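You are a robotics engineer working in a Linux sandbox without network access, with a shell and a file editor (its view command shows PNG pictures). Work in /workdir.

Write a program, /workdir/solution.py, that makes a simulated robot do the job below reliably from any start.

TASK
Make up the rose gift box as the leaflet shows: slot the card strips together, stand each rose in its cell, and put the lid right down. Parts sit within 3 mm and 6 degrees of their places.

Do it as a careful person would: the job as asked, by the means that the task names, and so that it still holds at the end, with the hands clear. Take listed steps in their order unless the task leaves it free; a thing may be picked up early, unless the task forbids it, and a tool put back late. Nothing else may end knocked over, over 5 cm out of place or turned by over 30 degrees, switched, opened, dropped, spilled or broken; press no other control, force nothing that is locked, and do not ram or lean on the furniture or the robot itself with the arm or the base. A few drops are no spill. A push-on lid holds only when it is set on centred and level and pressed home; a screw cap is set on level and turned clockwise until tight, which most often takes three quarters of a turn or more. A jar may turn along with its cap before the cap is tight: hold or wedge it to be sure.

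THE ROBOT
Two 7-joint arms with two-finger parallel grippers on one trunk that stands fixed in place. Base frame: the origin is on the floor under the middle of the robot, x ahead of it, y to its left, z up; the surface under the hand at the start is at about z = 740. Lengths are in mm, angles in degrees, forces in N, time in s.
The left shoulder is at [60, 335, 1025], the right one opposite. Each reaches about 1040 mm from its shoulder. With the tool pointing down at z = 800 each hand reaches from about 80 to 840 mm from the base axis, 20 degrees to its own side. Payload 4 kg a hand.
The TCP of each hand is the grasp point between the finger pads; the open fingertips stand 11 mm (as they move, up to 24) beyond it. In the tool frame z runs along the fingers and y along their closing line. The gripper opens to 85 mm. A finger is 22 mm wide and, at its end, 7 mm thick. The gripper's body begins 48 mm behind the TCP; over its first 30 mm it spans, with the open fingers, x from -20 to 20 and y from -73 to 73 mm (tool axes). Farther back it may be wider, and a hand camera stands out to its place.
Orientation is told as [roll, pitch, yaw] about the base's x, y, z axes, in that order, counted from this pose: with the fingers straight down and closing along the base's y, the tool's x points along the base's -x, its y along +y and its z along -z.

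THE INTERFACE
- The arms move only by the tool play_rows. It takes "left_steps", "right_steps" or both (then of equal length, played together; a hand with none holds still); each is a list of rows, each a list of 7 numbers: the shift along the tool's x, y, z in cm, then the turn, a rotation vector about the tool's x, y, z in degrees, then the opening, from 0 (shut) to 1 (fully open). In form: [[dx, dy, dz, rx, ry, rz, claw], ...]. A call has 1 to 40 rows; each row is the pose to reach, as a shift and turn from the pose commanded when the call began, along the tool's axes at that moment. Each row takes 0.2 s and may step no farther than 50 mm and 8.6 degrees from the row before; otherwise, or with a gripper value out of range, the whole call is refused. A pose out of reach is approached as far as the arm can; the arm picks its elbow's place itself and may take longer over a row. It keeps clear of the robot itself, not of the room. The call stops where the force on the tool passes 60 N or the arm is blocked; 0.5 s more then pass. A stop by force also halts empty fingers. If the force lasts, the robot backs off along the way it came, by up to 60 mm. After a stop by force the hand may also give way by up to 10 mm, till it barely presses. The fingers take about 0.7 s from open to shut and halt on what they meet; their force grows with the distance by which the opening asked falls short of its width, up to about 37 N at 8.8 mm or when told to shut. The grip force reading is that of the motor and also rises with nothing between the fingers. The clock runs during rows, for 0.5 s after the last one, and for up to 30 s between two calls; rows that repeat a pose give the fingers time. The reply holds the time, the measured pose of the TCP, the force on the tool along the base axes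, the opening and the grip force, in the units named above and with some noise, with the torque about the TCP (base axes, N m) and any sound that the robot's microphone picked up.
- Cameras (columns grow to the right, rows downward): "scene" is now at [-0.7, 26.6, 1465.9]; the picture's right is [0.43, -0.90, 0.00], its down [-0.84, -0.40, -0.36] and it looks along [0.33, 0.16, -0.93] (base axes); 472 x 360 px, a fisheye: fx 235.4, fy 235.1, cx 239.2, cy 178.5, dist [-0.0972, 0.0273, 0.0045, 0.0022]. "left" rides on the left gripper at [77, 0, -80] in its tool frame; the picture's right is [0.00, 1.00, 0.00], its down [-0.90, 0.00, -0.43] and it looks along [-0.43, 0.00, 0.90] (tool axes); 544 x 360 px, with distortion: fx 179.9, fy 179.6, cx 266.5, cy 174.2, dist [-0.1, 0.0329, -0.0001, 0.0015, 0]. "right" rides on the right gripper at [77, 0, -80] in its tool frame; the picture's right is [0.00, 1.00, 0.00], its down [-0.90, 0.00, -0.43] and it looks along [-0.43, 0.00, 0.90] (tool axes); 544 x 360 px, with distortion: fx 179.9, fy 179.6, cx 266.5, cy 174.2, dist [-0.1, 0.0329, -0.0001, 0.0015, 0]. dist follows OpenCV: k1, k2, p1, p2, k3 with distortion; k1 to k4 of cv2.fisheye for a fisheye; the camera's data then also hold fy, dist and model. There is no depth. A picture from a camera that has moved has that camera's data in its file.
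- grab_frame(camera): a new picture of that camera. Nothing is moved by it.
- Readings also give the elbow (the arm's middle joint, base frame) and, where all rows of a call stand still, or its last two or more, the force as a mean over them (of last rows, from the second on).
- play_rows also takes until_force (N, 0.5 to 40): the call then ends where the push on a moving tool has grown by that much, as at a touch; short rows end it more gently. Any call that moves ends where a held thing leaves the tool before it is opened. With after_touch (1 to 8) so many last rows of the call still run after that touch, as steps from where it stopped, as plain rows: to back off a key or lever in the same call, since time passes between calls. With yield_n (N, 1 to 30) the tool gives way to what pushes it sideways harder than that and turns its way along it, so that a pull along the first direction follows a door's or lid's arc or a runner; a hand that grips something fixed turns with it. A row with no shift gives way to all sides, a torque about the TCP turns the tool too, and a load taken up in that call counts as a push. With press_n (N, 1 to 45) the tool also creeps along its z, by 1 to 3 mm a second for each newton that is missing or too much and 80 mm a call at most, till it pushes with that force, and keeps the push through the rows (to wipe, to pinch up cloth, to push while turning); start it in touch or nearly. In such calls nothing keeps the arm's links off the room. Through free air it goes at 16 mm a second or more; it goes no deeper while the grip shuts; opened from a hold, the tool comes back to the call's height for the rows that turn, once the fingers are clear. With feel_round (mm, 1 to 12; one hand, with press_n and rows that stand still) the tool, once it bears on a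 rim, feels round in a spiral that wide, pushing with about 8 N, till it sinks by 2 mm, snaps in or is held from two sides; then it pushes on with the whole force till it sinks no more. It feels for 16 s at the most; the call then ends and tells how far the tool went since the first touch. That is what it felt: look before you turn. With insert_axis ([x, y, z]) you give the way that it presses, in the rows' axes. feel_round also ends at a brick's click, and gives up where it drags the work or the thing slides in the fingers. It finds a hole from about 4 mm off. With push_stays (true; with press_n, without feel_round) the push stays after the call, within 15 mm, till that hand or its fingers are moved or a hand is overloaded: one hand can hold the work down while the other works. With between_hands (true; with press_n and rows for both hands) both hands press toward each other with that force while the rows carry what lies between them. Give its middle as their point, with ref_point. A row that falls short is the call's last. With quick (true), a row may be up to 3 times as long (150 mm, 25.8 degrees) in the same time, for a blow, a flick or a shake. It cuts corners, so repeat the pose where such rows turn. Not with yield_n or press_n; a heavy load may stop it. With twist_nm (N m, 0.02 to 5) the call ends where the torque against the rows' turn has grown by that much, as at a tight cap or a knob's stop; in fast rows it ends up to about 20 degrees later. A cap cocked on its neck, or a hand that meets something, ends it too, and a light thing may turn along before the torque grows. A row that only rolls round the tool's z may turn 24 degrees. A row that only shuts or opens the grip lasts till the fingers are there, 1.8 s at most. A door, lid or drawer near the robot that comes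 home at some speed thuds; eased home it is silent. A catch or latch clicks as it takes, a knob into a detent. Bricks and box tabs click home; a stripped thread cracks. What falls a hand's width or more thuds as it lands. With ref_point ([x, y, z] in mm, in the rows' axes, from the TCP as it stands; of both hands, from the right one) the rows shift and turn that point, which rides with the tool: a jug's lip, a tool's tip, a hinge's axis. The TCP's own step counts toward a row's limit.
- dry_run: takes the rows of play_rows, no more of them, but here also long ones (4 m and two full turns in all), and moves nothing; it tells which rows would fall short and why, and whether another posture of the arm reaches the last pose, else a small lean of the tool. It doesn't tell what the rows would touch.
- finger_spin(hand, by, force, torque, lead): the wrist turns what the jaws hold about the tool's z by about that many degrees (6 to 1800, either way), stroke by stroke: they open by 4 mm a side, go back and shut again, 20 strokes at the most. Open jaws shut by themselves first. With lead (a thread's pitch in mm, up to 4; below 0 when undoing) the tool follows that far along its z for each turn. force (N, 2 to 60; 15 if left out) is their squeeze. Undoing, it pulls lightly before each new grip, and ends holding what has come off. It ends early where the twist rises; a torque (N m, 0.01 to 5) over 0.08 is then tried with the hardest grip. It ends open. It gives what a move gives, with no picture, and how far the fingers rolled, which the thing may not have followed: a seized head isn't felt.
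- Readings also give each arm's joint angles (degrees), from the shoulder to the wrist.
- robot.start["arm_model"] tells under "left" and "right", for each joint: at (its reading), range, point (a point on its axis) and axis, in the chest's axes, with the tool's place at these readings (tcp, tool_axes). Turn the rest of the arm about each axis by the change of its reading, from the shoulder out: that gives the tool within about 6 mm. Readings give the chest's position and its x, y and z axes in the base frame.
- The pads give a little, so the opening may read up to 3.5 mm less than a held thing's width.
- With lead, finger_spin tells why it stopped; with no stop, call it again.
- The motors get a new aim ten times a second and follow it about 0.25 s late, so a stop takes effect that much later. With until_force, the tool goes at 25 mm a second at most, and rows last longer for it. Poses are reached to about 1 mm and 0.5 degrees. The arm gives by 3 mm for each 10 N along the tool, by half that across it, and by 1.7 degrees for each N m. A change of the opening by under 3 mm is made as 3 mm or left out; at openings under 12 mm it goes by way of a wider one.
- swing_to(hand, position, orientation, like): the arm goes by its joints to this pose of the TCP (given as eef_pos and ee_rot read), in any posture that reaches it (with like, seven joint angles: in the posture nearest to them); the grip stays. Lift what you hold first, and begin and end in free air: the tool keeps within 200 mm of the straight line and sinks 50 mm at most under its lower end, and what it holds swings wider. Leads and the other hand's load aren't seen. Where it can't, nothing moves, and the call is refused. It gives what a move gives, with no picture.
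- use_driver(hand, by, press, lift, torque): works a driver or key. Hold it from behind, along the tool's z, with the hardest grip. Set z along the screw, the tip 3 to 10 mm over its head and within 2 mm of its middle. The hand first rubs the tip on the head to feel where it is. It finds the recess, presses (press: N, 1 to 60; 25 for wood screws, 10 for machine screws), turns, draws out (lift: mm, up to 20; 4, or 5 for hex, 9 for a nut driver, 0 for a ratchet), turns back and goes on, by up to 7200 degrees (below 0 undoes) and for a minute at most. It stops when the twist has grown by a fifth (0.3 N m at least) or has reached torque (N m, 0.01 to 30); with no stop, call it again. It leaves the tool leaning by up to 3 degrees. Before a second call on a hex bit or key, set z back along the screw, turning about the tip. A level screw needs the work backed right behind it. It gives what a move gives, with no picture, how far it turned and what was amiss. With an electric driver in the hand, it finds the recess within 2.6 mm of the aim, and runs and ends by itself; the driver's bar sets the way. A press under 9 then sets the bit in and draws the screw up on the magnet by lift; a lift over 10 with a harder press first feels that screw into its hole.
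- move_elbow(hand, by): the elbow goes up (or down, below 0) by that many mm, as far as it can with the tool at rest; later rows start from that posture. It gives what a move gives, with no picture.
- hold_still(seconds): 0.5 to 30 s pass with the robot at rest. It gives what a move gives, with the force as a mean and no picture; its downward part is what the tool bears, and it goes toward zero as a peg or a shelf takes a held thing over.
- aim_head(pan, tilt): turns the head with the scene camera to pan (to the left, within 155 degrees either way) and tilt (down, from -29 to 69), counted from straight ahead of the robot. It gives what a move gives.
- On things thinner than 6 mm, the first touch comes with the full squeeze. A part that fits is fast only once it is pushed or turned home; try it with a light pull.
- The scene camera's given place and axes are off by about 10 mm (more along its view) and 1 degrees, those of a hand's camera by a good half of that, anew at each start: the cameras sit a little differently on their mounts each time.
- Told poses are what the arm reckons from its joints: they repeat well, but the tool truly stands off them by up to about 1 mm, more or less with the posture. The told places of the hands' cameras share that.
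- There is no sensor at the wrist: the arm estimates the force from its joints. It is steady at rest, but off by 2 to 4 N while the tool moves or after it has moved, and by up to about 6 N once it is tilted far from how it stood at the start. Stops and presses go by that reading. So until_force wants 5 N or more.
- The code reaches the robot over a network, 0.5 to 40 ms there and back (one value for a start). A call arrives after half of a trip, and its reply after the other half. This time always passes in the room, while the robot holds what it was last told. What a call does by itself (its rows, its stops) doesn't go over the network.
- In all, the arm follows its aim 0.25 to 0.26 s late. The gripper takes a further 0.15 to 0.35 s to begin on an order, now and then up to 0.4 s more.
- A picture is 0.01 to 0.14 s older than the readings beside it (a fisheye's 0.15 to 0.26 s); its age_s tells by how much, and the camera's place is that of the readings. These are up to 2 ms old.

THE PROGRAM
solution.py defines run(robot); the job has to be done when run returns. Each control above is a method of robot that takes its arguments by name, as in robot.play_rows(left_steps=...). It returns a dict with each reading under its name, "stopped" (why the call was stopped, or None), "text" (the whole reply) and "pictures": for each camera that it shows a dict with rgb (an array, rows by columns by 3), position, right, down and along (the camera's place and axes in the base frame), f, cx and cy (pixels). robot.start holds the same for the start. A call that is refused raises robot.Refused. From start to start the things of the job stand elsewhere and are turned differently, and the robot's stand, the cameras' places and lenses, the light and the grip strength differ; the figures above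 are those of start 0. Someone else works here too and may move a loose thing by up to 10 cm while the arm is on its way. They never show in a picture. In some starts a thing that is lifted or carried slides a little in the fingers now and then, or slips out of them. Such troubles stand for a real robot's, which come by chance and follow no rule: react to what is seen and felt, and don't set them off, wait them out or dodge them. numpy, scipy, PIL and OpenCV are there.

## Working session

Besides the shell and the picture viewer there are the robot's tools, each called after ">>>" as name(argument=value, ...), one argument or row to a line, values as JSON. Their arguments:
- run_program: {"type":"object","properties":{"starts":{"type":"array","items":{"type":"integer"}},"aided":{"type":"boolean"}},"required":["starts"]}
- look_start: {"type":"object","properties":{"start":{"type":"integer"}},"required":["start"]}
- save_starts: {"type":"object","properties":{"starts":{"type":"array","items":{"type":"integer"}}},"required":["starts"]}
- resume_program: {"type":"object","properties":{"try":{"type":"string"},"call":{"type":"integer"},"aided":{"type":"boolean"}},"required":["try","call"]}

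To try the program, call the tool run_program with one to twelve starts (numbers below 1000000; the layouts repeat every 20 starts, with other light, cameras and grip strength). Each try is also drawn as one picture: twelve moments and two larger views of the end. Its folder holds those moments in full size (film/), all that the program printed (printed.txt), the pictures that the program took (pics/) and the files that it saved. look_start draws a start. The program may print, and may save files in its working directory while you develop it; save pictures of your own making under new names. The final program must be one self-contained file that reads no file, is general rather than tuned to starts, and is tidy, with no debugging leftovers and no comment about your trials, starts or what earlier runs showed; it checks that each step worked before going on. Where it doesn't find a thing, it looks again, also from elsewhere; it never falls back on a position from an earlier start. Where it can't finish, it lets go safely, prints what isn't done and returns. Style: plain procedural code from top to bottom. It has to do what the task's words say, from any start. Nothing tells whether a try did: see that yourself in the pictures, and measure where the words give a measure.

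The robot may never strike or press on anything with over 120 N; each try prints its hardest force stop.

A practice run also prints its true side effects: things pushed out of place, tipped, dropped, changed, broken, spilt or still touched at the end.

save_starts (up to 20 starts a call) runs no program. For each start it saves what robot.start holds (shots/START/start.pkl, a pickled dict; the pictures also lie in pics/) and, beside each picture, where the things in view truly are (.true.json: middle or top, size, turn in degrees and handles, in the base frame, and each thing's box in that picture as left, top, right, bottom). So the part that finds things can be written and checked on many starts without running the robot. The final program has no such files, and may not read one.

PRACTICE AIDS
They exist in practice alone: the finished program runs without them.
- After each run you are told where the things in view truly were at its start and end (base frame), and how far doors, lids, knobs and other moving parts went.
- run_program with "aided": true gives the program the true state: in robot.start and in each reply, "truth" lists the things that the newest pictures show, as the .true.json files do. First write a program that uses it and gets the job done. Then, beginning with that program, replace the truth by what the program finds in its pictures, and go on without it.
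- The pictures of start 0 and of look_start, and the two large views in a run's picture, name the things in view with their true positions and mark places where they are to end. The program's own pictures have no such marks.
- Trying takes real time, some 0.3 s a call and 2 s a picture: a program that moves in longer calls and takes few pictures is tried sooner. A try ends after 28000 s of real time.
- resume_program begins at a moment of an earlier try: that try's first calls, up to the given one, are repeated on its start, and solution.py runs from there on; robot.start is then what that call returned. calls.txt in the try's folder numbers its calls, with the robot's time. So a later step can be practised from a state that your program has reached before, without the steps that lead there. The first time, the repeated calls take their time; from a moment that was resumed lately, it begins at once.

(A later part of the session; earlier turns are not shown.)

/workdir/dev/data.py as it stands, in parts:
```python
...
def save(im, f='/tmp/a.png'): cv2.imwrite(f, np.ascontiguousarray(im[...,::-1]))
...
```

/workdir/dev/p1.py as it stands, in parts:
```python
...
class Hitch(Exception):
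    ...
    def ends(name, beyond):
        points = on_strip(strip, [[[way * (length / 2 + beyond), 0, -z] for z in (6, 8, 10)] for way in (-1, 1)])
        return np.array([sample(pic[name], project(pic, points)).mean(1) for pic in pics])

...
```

>>> run_program(
  starts=[30,31,32,33,34,35,36,37,38,39],
)

```text
start 30: the program ran to its end; ended at 807 s after 513 calls; force stops 0; side effects: none; picture: runs/028_start30/film.png
truly, at the start (base frame, mm): gift tray middle [593.0, 21.0, 755.0], turned 97.0 degrees; long card strip middle [553.0, 319.0, 757.0], turned -88.0 degrees; short card strip middle [513.0, 317.0, 757.0], turned -88.0 degrees; short card strip middle [473.0, 316.0, 757.0], turned -88.0 degrees; rolled rose middle [615.0, -119.0, 760.0], turned 79.0 degrees; rolled rose middle [512.0, -172.0, 774.0], turned 175.0 degrees; rolled rose middle [643.0, -259.0, 774.0], turned -91.0 degrees; rolled rose middle [553.0, -418.0, 760.0], turned -124.0 degrees; rolled rose middle [643.0, -335.0, 774.0], turned -91.0 degrees; rolled rose middle [566.0, -268.0, 774.0], turned -90.0 degrees; clear lid middle [717.0, 359.0, 786.0], turned 76.0 degrees; card strip board middle [583.0, 320.0, 747.0], turned -88.0 degrees; gift rose board middle [593.0, -258.0, 747.0], turned -91.0 degrees
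truly, at the end (base frame, mm): gift tray middle [593.0, 21.0, 755.0], turned 96.0 degrees; long card strip middle [594.0, 21.0, 757.0], turned -84.0 degrees; short card strip middle [596.0, -5.0, 757.0], turned -174.0 degrees; short card strip middle [591.0, 47.0, 757.0], turned -174.0 degrees; rolled rose middle [614.0, 76.0, 764.0], turned 148.0 degrees; rolled rose middle [567.0, 18.0, 764.0], turned -114.0 degrees; rolled rose middle [563.0, 70.0, 764.0], turned -7.0 degrees; rolled rose middle [625.0, -28.0, 764.0], turned 125.0 degrees; rolled rose middle [620.0, 23.0, 764.0], turned 1.0 degrees; rolled rose middle [573.0, -34.0, 764.0], turned -7.0 degrees; clear lid middle [594.0, 21.0, 779.0], turned 96.0 degrees; card strip board middle [583.0, 320.0, 747.0], turned -88.0 degrees; gift rose board middle [593.0, -258.0, 747.0], turned -91.0 degrees; satin petal box middle [460.0, -655.0, 755.0], turned -91.0 degrees; hair clip box middle [560.0, -655.0, 756.0], turned -90.0 degrees
Trouble with card strip 1: it has slipped out of the hand
Trouble with rose 3 (pink): it has slipped out of the hand
The gift box is made up.

start 31: the program ran to its end; ended at 825 s after 519 calls; force stops 0; side effects: none; picture: runs/028_start31/film.png
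truly, at the start (base frame, mm): gift tray middle [626.0, 61.0, 755.0], turned -136.0 degrees; long card strip middle [544.0, 381.0, 757.0], turned -92.0 degrees; short card strip middle [504.0, 382.0, 757.0], turned -92.0 degrees; short card strip middle [464.0, 383.0, 757.0], turned -92.0 degrees; rolled rose middle [744.0, -154.0, 760.0], turned 73.0 degrees; rolled rose middle [526.0, -50.0, 760.0], turned 169.0 degrees; rolled rose middle [636.0, -237.0, 774.0], turned -93.0 degrees; rolled rose middle [494.0, -342.0, 774.0], turned -118.0 degrees; rolled rose middle [654.0, -443.0, 763.0], turned -75.0 degrees; rolled rose middle [574.0, -227.0, 774.0], turned -21.0 degrees; clear lid middle [703.0, 414.0, 789.0], turned -17.0 degrees; gift rose board middle [586.0, -234.0, 747.0], turned -93.0 degrees; card strip board middle [574.0, 380.0, 747.0], turned -92.0 degrees; satin petal box middle [460.0, -605.0, 755.0], turned -91.0 degrees; hair clip box middle [560.0, -605.0, 756.0], turned -90.0 degrees
truly, at the end (base frame, mm): gift tray middle [626.0, 60.0, 755.0], turned -136.0 degrees; long card strip middle [625.0, 60.0, 757.0], turned -136.0 degrees; short card strip middle [606.0, 42.0, 757.0], turned -46.0 degrees; short card strip middle [644.0, 78.0, 757.0], turned -46.0 degrees; rolled rose middle [682.0, 78.0, 764.0], turned 159.0 degrees; rolled rose middle [643.0, 41.0, 764.0], turned 179.0 degrees; rolled rose middle [606.0, 5.0, 764.0], turned -91.0 degrees; rolled rose middle [645.0, 116.0, 764.0], turned -90.0 degrees; rolled rose middle [607.0, 79.0, 764.0], turned 44.0 degrees; rolled rose middle [569.0, 43.0, 764.0], turned 50.0 degrees; clear lid middle [626.0, 60.0, 779.0], turned -136.0 degrees; card strip board middle [573.0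, 380.0, 747.0], turned -92.0 degrees; satin petal box middle [460.0, -605.0, 755.0], turned -91.0 degrees; gift rose board middle [586.0, -234.0, 747.0], turned -93.0 degrees; hair clip box middle [560.0, -605.0, 756.0], turned -90.0 degrees; shipping label middle [665.0, -650.0, 815.0], turned -90.0 degrees
The gift box is made up.

start 32: the program ran to its end; ended at 660 s after 432 calls; force stops 0; side effects: none; picture: runs/028_start32/film.png
truly, at the start (base frame, mm): gift tray middle [659.0, 11.0, 755.0], turned 178.0 degrees; long card strip middle [542.0, 341.0, 757.0], turned -90.0 degrees; short card strip middle [502.0, 341.0, 757.0], turned -90.0 degrees; short card strip middle [462.0, 341.0, 757.0], turned -90.0 degrees; rolled rose middle [653.0, -121.0, 774.0], turned -22.0 degrees; rolled rose middle [539.0, -132.0, 774.0], turned -80.0 degrees; rolled rose middle [594.0, -208.0, 774.0], turned 82.0 degrees; rolled rose middle [556.0, -280.0, 774.0], turned 20.0 degrees; rolled rose middle [653.0, -381.0, 760.0], turned 161.0 degrees; rolled rose middle [520.0, -199.0, 774.0], turned -98.0 degrees; clear lid middle [719.0, 393.0, 787.0], turned -145.0 degrees; gift rose board middle [569.0, -206.0, 747.0], turned -98.0 degrees; card strip board middle [572.0, 341.0, 747.0], turned -90.0 degrees
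truly, at the end (base frame, mm): gift tray middle [660.0, 10.0, 755.0], turned 178.0 degrees; long card strip middle [661.0, 10.0, 757.0], turned -2.0 degrees; short card strip middle [687.0, 9.0, 757.0], turned -92.0 degrees; short card strip middle [634.0, 10.0, 757.0], turned -92.0 degrees; rolled rose middle [712.0, -17.0, 764.0], turned -48.0 degrees; rolled rose middle [660.0, -17.0, 764.0], turned -112.0 degrees; rolled rose middle [713.0, 34.0, 764.0], turned 47.0 degrees; rolled rose middle [606.0, -15.0, 764.0], turned 7.0 degrees; rolled rose middle [661.0, 36.0, 764.0], turned 157.0 degrees; rolled rose middle [610.0, 38.0, 764.0], turned -166.0 degrees; clear lid middle [660.0, 11.0, 779.0], turned 178.0 degrees; card strip board middle [574.0, 341.0, 747.0], turned -90.0 degrees; satin petal box middle [460.0, -605.0, 755.0], turned -91.0 degrees; gift rose board middle [569.0, -206.0, 747.0], turned -98.0 degrees; hair clip box middle [560.0, -605.0, 756.0], turned -90.0 degrees; shipping label middle [665.0, -650.0, 815.0], turned -90.0 degrees
The gift box is made up.

start 33: the program ran to its end; ended at 709 s after 485 calls; force stops 0; side effects: none; picture: runs/028_start33/film.png
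truly, at the start (base frame, mm): gift tray middle [451.0, -111.0, 755.0], turned 18.0 degrees; long card strip middle [398.0, 210.0, 757.0], turned -98.0 degrees; short card strip middle [359.0, 216.0, 757.0], turned -98.0 degrees; short card strip middle [319.0, 221.0, 757.0], turned -98.0 degrees; rolled rose middle [642.0, -331.0, 763.0], turned -51.0 degrees; rolled rose middle [397.0, -291.0, 774.0], turned 118.0 degrees; rolled rose middle [456.0, -389.0, 774.0], turned -106.0 degrees; rolled rose middle [348.0, -504.0, 760.0], turned 138.0 degrees; rolled rose middle [539.0, -453.0, 761.0], turned 106.0 degrees; rolled rose middle [392.0, -381.0, 774.0], turned -87.0 degrees; clear lid middle [565.0, 245.0, 786.0], turned 147.0 degrees; card strip board middle [428.0, 206.0, 747.0], turned -98.0 degrees; gift rose board middle [408.0, -375.0, 747.0], turned -106.0 degrees; gift box leaflet middle [729.0, -126.0, 873.0], turned -83.0 degrees
truly, at the end (base frame, mm): gift tray middle [451.0, -112.0, 755.0], turned 18.0 degrees; long card strip middle [451.0, -112.0, 757.0], turned -162.0 degrees; short card strip middle [476.0, -104.0, 757.0], turned -72.0 degrees; short card strip middle [426.0, -121.0, 757.0], turned -72.0 degrees; rolled rose middle [509.0, -120.0, 764.0], turned -72.0 degrees; rolled rose middle [459.0, -137.0, 764.0], turned 124.0 degrees; rolled rose middle [409.0, -154.0, 764.0], turned -86.0 degrees; rolled rose middle [493.0, -70.0, 764.0], turned 177.0 degrees; rolled rose middle [442.0, -88.0, 764.0], turned 132.0 degrees; rolled rose middle [393.0, -104.0, 764.0], turned -139.0 degrees; clear lid middle [450.0, -113.0, 779.0], turned 18.0 degrees; gift rose board middle [408.0, -375.0, 747.0], turned -106.0 degrees; card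 strip board middle [428.0, 206.0, 747.0], turned -98.0 degrees
Trouble with rose 1 (red): it doesn't show from close by
Trouble with rose 3 (pink): it has slipped out of the hand
The gift box is made up.

start 34: the program ran to its end; ended at 663 s after 444 calls; force stops 0; side effects: none; picture: runs/028_start34/film.png
truly, at the start (base frame, mm): gift tray middle [516.0, 45.0, 755.0], turned -160.0 degrees; long card strip middle [430.0, 352.0, 757.0], turned -102.0 degrees; short card strip middle [390.0, 360.0, 757.0], turned -102.0 degrees; short card strip middle [351.0, 368.0, 757.0], turned -102.0 degrees; rolled rose middle [555.0, -105.0, 760.0], turned -150.0 degrees; rolled rose middle [478.0, -165.0, 760.0], turned -58.0 degrees; rolled rose middle [510.0, -320.0, 774.0], turned 118.0 degrees; rolled rose middle [429.0, -381.0, 774.0], turned 102.0 degrees; rolled rose middle [535.0, -455.0, 774.0], turned 152.0 degrees; rolled rose middle [441.0, -301.0, 774.0], turned -115.0 degrees; clear lid middle [583.0, 331.0, 789.0], turned -22.0 degrees; card strip board middle [459.0, 346.0, 747.0], turned -102.0 degrees; gift rose board middle [487.0, -322.0, 747.0], turned -115.0 degrees; gift box leaflet middle [788.0, -23.0, 873.0], turned -84.0 degrees
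truly, at the end (base frame, mm): gift tray middle [516.0, 44.0, 755.0], turned -161.0 degrees; long card strip middle [517.0, 44.0, 757.0], turned -160.0 degrees; short card strip middle [492.0, 35.0, 757.0], turned -71.0 degrees; short card strip middle [541.0, 53.0, 757.0], turned -70.0 degrees; rolled rose middle [574.0, 37.0, 764.0], turned -161.0 degrees; rolled rose middle [508.0, 69.0, 764.0], turned -67.0 degrees; rolled rose middle [476.0, 2.0, 764.0], turned 120.0 degrees; rolled rose middle [557.0, 86.0, 764.0], turned 125.0 degrees; rolled rose middle [525.0, 20.0, 764.0], turned 179.0 degrees; rolled rose middle [458.0, 50.0, 764.0], turned -71.0 degrees; clear lid middle [516.0, 43.0, 779.0], turned -161.0 degrees; card strip board middle [460.0, 346.0, 747.0], turned -102.0 degrees; gift rose board middle [487.0, -322.0, 747.0], turned -115.0 degrees; satin petal box middle [360.0, -655.0, 755.0], turned -91.0 degrees; hair clip box middle [460.0, -655.0, 756.0], turned -90.0 degrees; shipping label middle [565.0, -700.0, 815.0], turned -90.0 degrees
Trouble with rose 4 (pink): it has slipped out of the hand
The gift box is made up.

start 35: the program ran to its end; ended at 803 s after 509 calls; force stops 0; side effects: none; picture: runs/028_start35/film.png
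truly, at the start (base frame, mm): gift tray middle [514.0, 0.0, 755.0], turned 58.0 degrees; long card strip middle [415.0, 270.0, 757.0], turned -86.0 degrees; short card strip middle [376.0, 267.0, 757.0], turned -86.0 degrees; short card strip middle [336.0, 264.0, 757.0], turned -86.0 degrees; rolled rose middle [444.0, -100.0, 760.0], turned 85.0 degrees; rolled rose middle [390.0, -76.0, 761.0], turned -174.0 degrees; rolled rose middle [509.0, -284.0, 774.0], turned -85.0 degrees; rolled rose middle [421.0, -462.0, 760.0], turned 92.0 degrees; rolled rose middle [696.0, -363.0, 761.0], turned 61.0 degrees; rolled rose middle [430.0, -284.0, 774.0], turned -72.0 degrees; clear lid middle [555.0, 333.0, 789.0], turned 144.0 degrees; gift rose board middle [459.0, -289.0, 747.0], turned -85.0 degrees; card strip board middle [445.0, 272.0, 747.0], turned -86.0 degrees; gift box leaflet middle [776.0, -33.0, 873.0], turned -79.0 degrees
truly, at the end (base frame, mm): gift tray middle [515.0, -2.0, 755.0], turned 58.0 degrees; long card strip middle [515.0, -2.0, 757.0], turned -122.0 degrees; short card strip middle [529.0, 19.0, 757.0], turned -32.0 degrees; short card strip middle [501.0, -25.0, 757.0], turned -32.0 degrees; rolled rose middle [565.0, 28.0, 764.0], turned -84.0 degrees; rolled rose middle [537.0, -15.0, 764.0], turned 80.0 degrees; rolled rose middle [509.0, -60.0, 764.0], turned -37.0 degrees; rolled rose middle [521.0, 57.0, 764.0], turned 166.0 degrees; rolled rose middle [492.0, 12.0, 764.0], turned 100.0 degrees; rolled rose middle [464.0, -31.0, 764.0], turned -29.0 degrees; clear lid middle [516.0, -2.0, 779.0], turned 58.0 degrees; gift rose board middle [459.0, -289.0, 747.0], turned -85.0 degrees; card strip board middle [445.0, 272.0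, 747.0], turned -86.0 degrees; satin petal box middle [360.0, -705.0, 755.0], turned -91.0 degrees; hair clip box middle [460.0, -705.0, 756.0], turned -90.0 degrees
The gift box is made up.

start 36: the program ran to its end; ended at 704 s after 473 calls; force stops 0; side effects: none; picture: runs/028_start36/film.png
truly, at the start (base frame, mm): gift tray middle [508.0, 26.0, 755.0], turned -4.0 degrees; long card strip middle [392.0, 277.0, 757.0], turned -79.0 degrees; short card strip middle [352.0, 269.0, 757.0], turned -79.0 degrees; short card strip middle [313.0, 261.0, 757.0], turned -79.0 degrees; rolled rose middle [508.0, -54.0, 760.0], turned 123.0 degrees; rolled rose middle [368.0, -107.0, 760.0], turned -180.0 degrees; rolled rose middle [482.0, -269.0, 774.0], turned -91.0 degrees; rolled rose middle [354.0, -347.0, 774.0], turned -124.0 degrees; rolled rose middle [571.0, -332.0, 774.0], turned 37.0 degrees; rolled rose middle [411.0, -274.0, 774.0], turned -92.0 degrees; clear lid middle [494.0, 214.0, 789.0], turned 91.0 degrees; gift rose board middle [461.0, -275.0, 747.0], turned -92.0 degrees; card strip board middle [421.0, 283.0, 747.0], turned -79.0 degrees; gift box leaflet middle [728.0, 69.0, 873.0], turned -91.0 degrees
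truly, at the end (base frame, mm): gift tray middle [507.0, 26.0, 755.0], turned -3.0 degrees; long card strip middle [507.0, 26.0, 757.0], turned -3.0 degrees; short card strip middle [533.0, 24.0, 757.0], turned -93.0 degrees; short card strip middle [481.0, 27.0, 757.0], turned -94.0 degrees; rolled rose middle [557.0, -4.0, 764.0], turned 87.0 degrees; rolled rose middle [507.0, 0.0, 764.0], turned 121.0 degrees; rolled rose middle [453.0, 2.0, 764.0], turned -109.0 degrees; rolled rose middle [560.0, 49.0, 764.0], turned -130.0 degrees; rolled rose middle [509.0, 51.0, 764.0], turned 28.0 degrees; rolled rose middle [456.0, 55.0, 764.0], turned -94.0 degrees; clear lid middle [507.0, 26.0, 779.0], turned 176.0 degrees; card strip board middle [421.0, 283.0, 747.0], turned -79.0 degrees; gift rose board middle [461.0, -275.0, 747.0], turned -92.0 degrees; hair clip box middle [410.0, -655.0, 756.0], turned -90.0 degrees; satin petal box middle [310.0, -655.0, 755.0], turned -91.0 degrees; shipping label middle [515.0, -700.0, 815.0], turned -90.0 degrees
Trouble with rose 2 (yellow): the fingers didn't get hold of it
The gift box is made up.

start 37: the program ran to its end; ended at 753 s after 479 calls; force stops 0; side effects: none; picture: runs/028_start37/film.png
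truly, at the start (base frame, mm): gift tray middle [531.0, -9.0, 755.0], turned -108.0 degrees; long card strip middle [445.0, 271.0, 757.0], turned -101.0 degrees; short card strip middle [406.0, 279.0, 757.0], turned -101.0 degrees; short card strip middle [367.0, 287.0, 757.0], turned -101.0 degrees; rolled rose middle [513.0, -234.0, 774.0], turned 142.0 degrees; rolled rose middle [405.0, -215.0, 761.0], turned 167.0 degrees; rolled rose middle [503.0, -355.0, 774.0], turned 169.0 degrees; rolled rose middle [403.0, -538.0, 760.0], turned -67.0 degrees; rolled rose middle [520.0, -415.0, 774.0], turned -175.0 degrees; rolled rose middle [443.0, -347.0, 774.0], turned -88.0 degrees; clear lid middle [590.0, 343.0, 786.0], turned 16.0 degrees; gift rose board middle [493.0, -345.0, 747.0], turned -88.0 degrees; card strip board middle [475.0, 265.0, 747.0], turned -101.0 degrees; gift box leaflet middle [822.0, -47.0, 873.0], turned -107.0 degrees
truly, at the end (base frame, mm): gift tray middle [532.0, -10.0, 755.0], turned -108.0 degrees; long card strip middle [532.0, -9.0, 757.0], turned -108.0 degrees; short card strip middle [541.0, 15.0, 757.0], turned -18.0 degrees; short card strip middle [523.0, -34.0, 757.0], turned -18.0 degrees; rolled rose middle [573.0, 32.0, 764.0], turned -153.0 degrees; rolled rose middle [507.0, -1.0, 764.0], turned -111.0 degrees; rolled rose middle [523.0, 49.0, 764.0], turned -148.0 degrees; rolled rose middle [541.0, -68.0, 764.0], turned 10.0 degrees; rolled rose middle [557.0, -18.0, 764.0], turned -98.0 degrees; rolled rose middle [492.0, -52.0, 764.0], turned 15.0 degrees; clear lid middle [532.0, -10.0, 779.0], turned -108.0 degrees; gift rose board middle [493.0, -345.0, 747.0], turned -88.0 degrees; card strip board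 middle [475.0, 265.0, 747.0], turned -101.0 degrees; satin petal box middle [360.0, -705.0, 755.0], turned -91.0 degrees; hair clip box middle [460.0, -705.0, 756.0], turned -90.0 degrees
The gift box is made up.

start 38: the program ran to its end; ended at 679 s after 468 calls; force stops 0; side effects: none; picture: runs/028_start38/film.png
truly, at the start (base frame, mm): gift tray middle [629.0, -27.0, 755.0], turned -155.0 degrees; long card strip middle [530.0, 273.0, 757.0], turned -84.0 degrees; short card strip middle [490.0, 268.0, 757.0], turned -84.0 degrees; short card strip middle [450.0, 264.0, 757.0], turned -84.0 degrees; rolled rose middle [671.0, -229.0, 774.0], turned 162.0 degrees; rolled rose middle [479.0, -246.0, 774.0], turned -38.0 degrees; rolled rose middle [595.0, -306.0, 774.0], turned -115.0 degrees; rolled rose middle [536.0, -406.0, 774.0], turned 85.0 degrees; rolled rose middle [640.0, -429.0, 760.0], turned 167.0 degrees; rolled rose middle [524.0, -332.0, 774.0], turned -41.0 degrees; clear lid middle [679.0, 361.0, 785.0], turned 95.0 degrees; gift rose board middle [552.0, -305.0, 747.0], turned -82.0 degrees; card strip board middle [560.0, 276.0, 747.0], turned -84.0 degrees
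truly, at the end (base frame, mm): gift tray middle [629.0, -27.0, 755.0], turned -155.0 degrees; long card strip middle [630.0, -28.0, 757.0], turned -155.0 degrees; short card strip middle [654.0, -17.0, 757.0], turned -65.0 degrees; short card strip middle [606.0, -39.0, 757.0], turned -65.0 degrees; rolled rose middle [689.0, -29.0, 764.0], turned 172.0 degrees; rolled rose middle [641.0, -51.0, 764.0], turned -30.0 degrees; rolled rose middle [593.0, -74.0, 764.0], turned -75.0 degrees; rolled rose middle [666.0, 18.0, 764.0], turned 110.0 degrees; rolled rose middle [618.0, -4.0, 764.0], turned -155.0 degrees; rolled rose middle [571.0, -26.0, 764.0], turned -20.0 degrees; clear lid middle [630.0, -28.0, 779.0], turned 25.0 degrees; gift rose board middle [552.0, -305.0, 747.0], turned -82.0 degrees; card strip board middle [560.0, 276.0, 747.0], turned -84.0 degrees; satin petal box middle [460.0, -705.0, 755.0], turned -91.0 degrees
Trouble with rose 3 (pink): it has slipped out of the hand
Trouble with rose 4 (pink): it has slipped out of the hand
The gift box is made up.

start 39: the program ran to its end; ended at 768 s after 525 calls; force stops 0; side effects: none; picture: runs/028_start39/film.png
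truly, at the start (base frame, mm): gift tray middle [450.0, 50.0, 755.0], turned -157.0 degrees; long card strip middle [438.0, 325.0, 757.0], turned -93.0 degrees; short card strip middle [398.0, 327.0, 757.0], turned -93.0 degrees; short card strip middle [358.0, 329.0, 757.0], turned -93.0 degrees; rolled rose middle [627.0, -162.0, 760.0], turned 117.0 degrees; rolled rose middle [450.0, -120.0, 760.0], turned 16.0 degrees; rolled rose middle [489.0, -262.0, 774.0], turned 44.0 degrees; rolled rose middle [445.0, -346.0, 774.0], turned -12.0 degrees; rolled rose middle [592.0, -320.0, 774.0], turned -38.0 degrees; rolled rose middle [425.0, -255.0, 774.0], turned -92.0 degrees; clear lid middle [579.0, 375.0, 789.0], turned -25.0 degrees; gift rose board middle [475.0, -256.0, 747.0], turned -92.0 degrees; card strip board middle [468.0, 324.0, 747.0], turned -93.0 degrees; gift box leaflet middle [818.0, 80.0, 873.0], turned -88.0 degrees
truly, at the end (base frame, mm): gift tray middle [451.0, 48.0, 755.0], turned -157.0 degrees; long card strip middle [451.0, 48.0, 757.0], turned -157.0 degrees; short card strip middle [475.0, 59.0, 757.0], turned -67.0 degrees; short card strip middle [427.0, 38.0, 757.0], turned -67.0 degrees; rolled rose middle [510.0, 45.0, 764.0], turned 117.0 degrees; rolled rose middle [441.0, 73.0, 764.0], turned 3.0 degrees; rolled rose middle [412.0, 3.0, 764.0], turned 52.0 degrees; rolled rose middle [489.0, 93.0, 764.0], turned 8.0 degrees; rolled rose middle [460.0, 24.0, 764.0], turned -22.0 degrees; rolled rose middle [392.0, 50.0, 764.0], turned -43.0 degrees; clear lid middle [451.0, 48.0, 779.0], turned -157.0 degrees; card strip board middle [469.0, 324.0, 747.0], turned -93.0 degrees; gift rose board middle [475.0, -256.0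, 747.0], turned -92.0 degrees; satin petal box middle [360.0, -605.0, 755.0], turned -91.0 degrees; hair clip box middle [460.0, -605.0, 756.0], turned -90.0 degrees; shipping label middle [565.0, -650.0, 815.0], turned -90.0 degrees
Trouble with card strip 1: it has slipped out of the hand
Trouble with card strip 1: it has slipped out of the hand
Trouble with the lid: it has slipped out of the hand
The gift box is made up.
```

```bash
cd /workdir && ls runs/028_start30 runs/028_start30/film; ls runs/028_start30/pics | tail -4; cat runs/028_start30/printed.txt; grep -rl "gift tray" runs/028_start30 | head
```

```text
runs/028_start30:
calls.txt
film
film.png
pics
printed.txt
solution.py

runs/028_start30/film:
00_0s.png
01_45s.png
02_68s.png
03_104s.png
04_148s.png
05_184s.png
06_261s.png
07_326s.png
08_451s.png
09_624s.png
10_694s.png
11_807s.png
560_left.json
560_left.png
562_left.json
562_left.png
Trouble with card strip 1: it has slipped out of the hand
Trouble with rose 3 (pink): it has slipped out of the hand
The gift box is made up.
```

```bash
cd /workdir && cat > dev/meas.py <<'E'
"""usage: lines 'start tray(x y yaw) L(x y yaw) S S R*6(x y) lid(x y yaw)' on stdin"""
import sys, numpy as np
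def turn(y):
    c,s=np.cos(np.radians(y)),np.sin(np.radians(y)); return np.array([[c,-s],[s,c]])
for l in sys.stdin:
    if not l.strip(): continue
    v=np.array(l.split(),float); n=int(v[0]); t=v[1:4]; loc=lambda p:(p-t[:2])@turn(t[2])
    S=v[4:13].reshape(3,3); R=v[13:25].reshape(6,2); L=v[25:28]
    ds=[np.linalg.norm(loc(S[0,:2]))]+[np.linalg.norm(abs(loc(s[:2]))-[26.25,0]) for s in S[1:]]
    ya=[abs((S[0,2]-t[2]+90)%180-90)]+[abs((s[2]-t[2])%180-90) for s in S[1:]]+[abs((L[2]-t[2]+90)%180-90)]
    P=np.array([loc(r) for r in R]); C=np.c_[np.round(P[:,0]/52.5),np.sign(P[:,1])]
    dr=np.linalg.norm(P-C*[52.5,26.25],axis=1)
    print(n,'strips %.1f roses %.1f lid %.1f turn %.0f cells'%(max(ds),dr.max(),np.linalg.norm(loc(L[:2])),max(ya)),len({tuple(c) for c in C}),C.astype(int).tolist())
E
python3 dev/meas.py <<'E'
30 593 21 96 594 21 -84 596 -5 -174 591 47 -174 614 76 567 18 563 70 625 -28 620 23 573 -34 594 21 96
31 626 60 -136 625 60 -136 606 42 -46 644 78 -46 682 78 643 41 606 5 645 116 607 79 569 43 626 60 -136
32 660 10 178 661 10 -2 687 9 -92 634 10 -92 712 -17 660 -17 713 34 606 -15 661 36 610 38 660 11 178
33 451 -112 18 451 -112 -162 476 -104 -72 426 -121 -72 509 -120 459 -137 409 -154 493 -70 442 -88 393 -104 450 -113 18
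34 516 44 -161 517 44 -160 492 35 -71 541 53 -70 574 37 508 69 476 2 557 86 525 20 458 50 516 43 -161
35 515 -2 58 515 -2 -122 529 19 -32 501 -25 -32 565 28 537 -15 509 -60 521 57 492 12 464 -31 516 -2 58
36 507 26 -3 507 26 -3 533 24 -93 481 27 -94 557 -4 507 0 453 2 560 49 509 51 456 55 507 26 176
37 532 -10 -108 532 -9 -108 541 15 -18 523 -34 -18 573 32 507 -1 523 49 541 -68 557 -18 492 -52 532 -10 -108
38 629 -27 -155 630 -28 -155 654 -17 -65 606 -39 -65 689 -29 641 -51 593 -74 666 18 618 -4 571 -26 630 -28 25
39 451 48 -157 451 48 -157 475 59 -67 427 38 -67 510 45 441 73 412 3 489 93 460 24 392 50 451 48 -157
E
python3 - <<'E'
import glob
from PIL import Image
import numpy as np
T=[]
for d in sorted(glob.glob('/workdir/runs/028_start*')):
    f=sorted(glob.glob(d+'/pics/*.png'),key=lambda s:int(s.split('/')[-1].split('_')[0]))[-1]
    T.append(np.array(Image.open(f).convert('RGB'))[70:280,150:390])
Image.fromarray(np.vstack([np.hstack(T[:5]),np.hstack(T[5:])])).resize((1800,630)).save('/tmp/ends.png')
E
```

```text
30 strips 1.0 roses 1.7 lid 1.0 turn 0 cells 6 [[1, -1], [0, 1], [1, 1], [-1, -1], [0, -1], [-1, 1]]
31 strips 1.1 roses 1.2 lid 0.0 turn 0 cells 6 [[-1, 1], [0, 1], [1, 1], [-1, -1], [0, -1], [1, -1]]
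32 strips 1.0 roses 1.6 lid 1.0 turn 0 cells 6 [[-1, 1], [0, 1], [-1, -1], [1, 1], [0, -1], [1, -1]]
33 strips 0.9 roses 1.3 lid 1.4 turn 0 cells 6 [[1, -1], [0, -1], [-1, -1], [1, 1], [0, 1], [-1, 1]]
34 strips 1.0 roses 1.7 lid 1.0 turn 1 cells 6 [[-1, 1], [0, -1], [1, 1], [-1, -1], [0, 1], [1, -1]]
35 strips 1.3 roses 1.9 lid 1.0 turn 0 cells 6 [[1, -1], [0, -1], [-1, -1], [1, 1], [0, 1], [-1, 1]]
36 strips 0.7 roses 1.5 lid 0.0 turn 1 cells 6 [[1, -1], [0, -1], [-1, -1], [1, 1], [0, 1], [-1, 1]]
37 strips 1.3 roses 1.2 lid 0.0 turn 0 cells 6 [[-1, 1], [0, -1], [-1, -1], [1, 1], [0, 1], [1, -1]]
38 strips 1.6 roses 1.4 lid 1.4 turn 0 cells 6 [[-1, 1], [0, 1], [1, 1], [-1, -1], [0, -1], [1, -1]]
39 strips 0.8 roses 1.7 lid 0.0 turn 0 cells 6 [[-1, 1], [0, -1], [1, 1], [-1, -1], [0, 1], [1, -1]]
```

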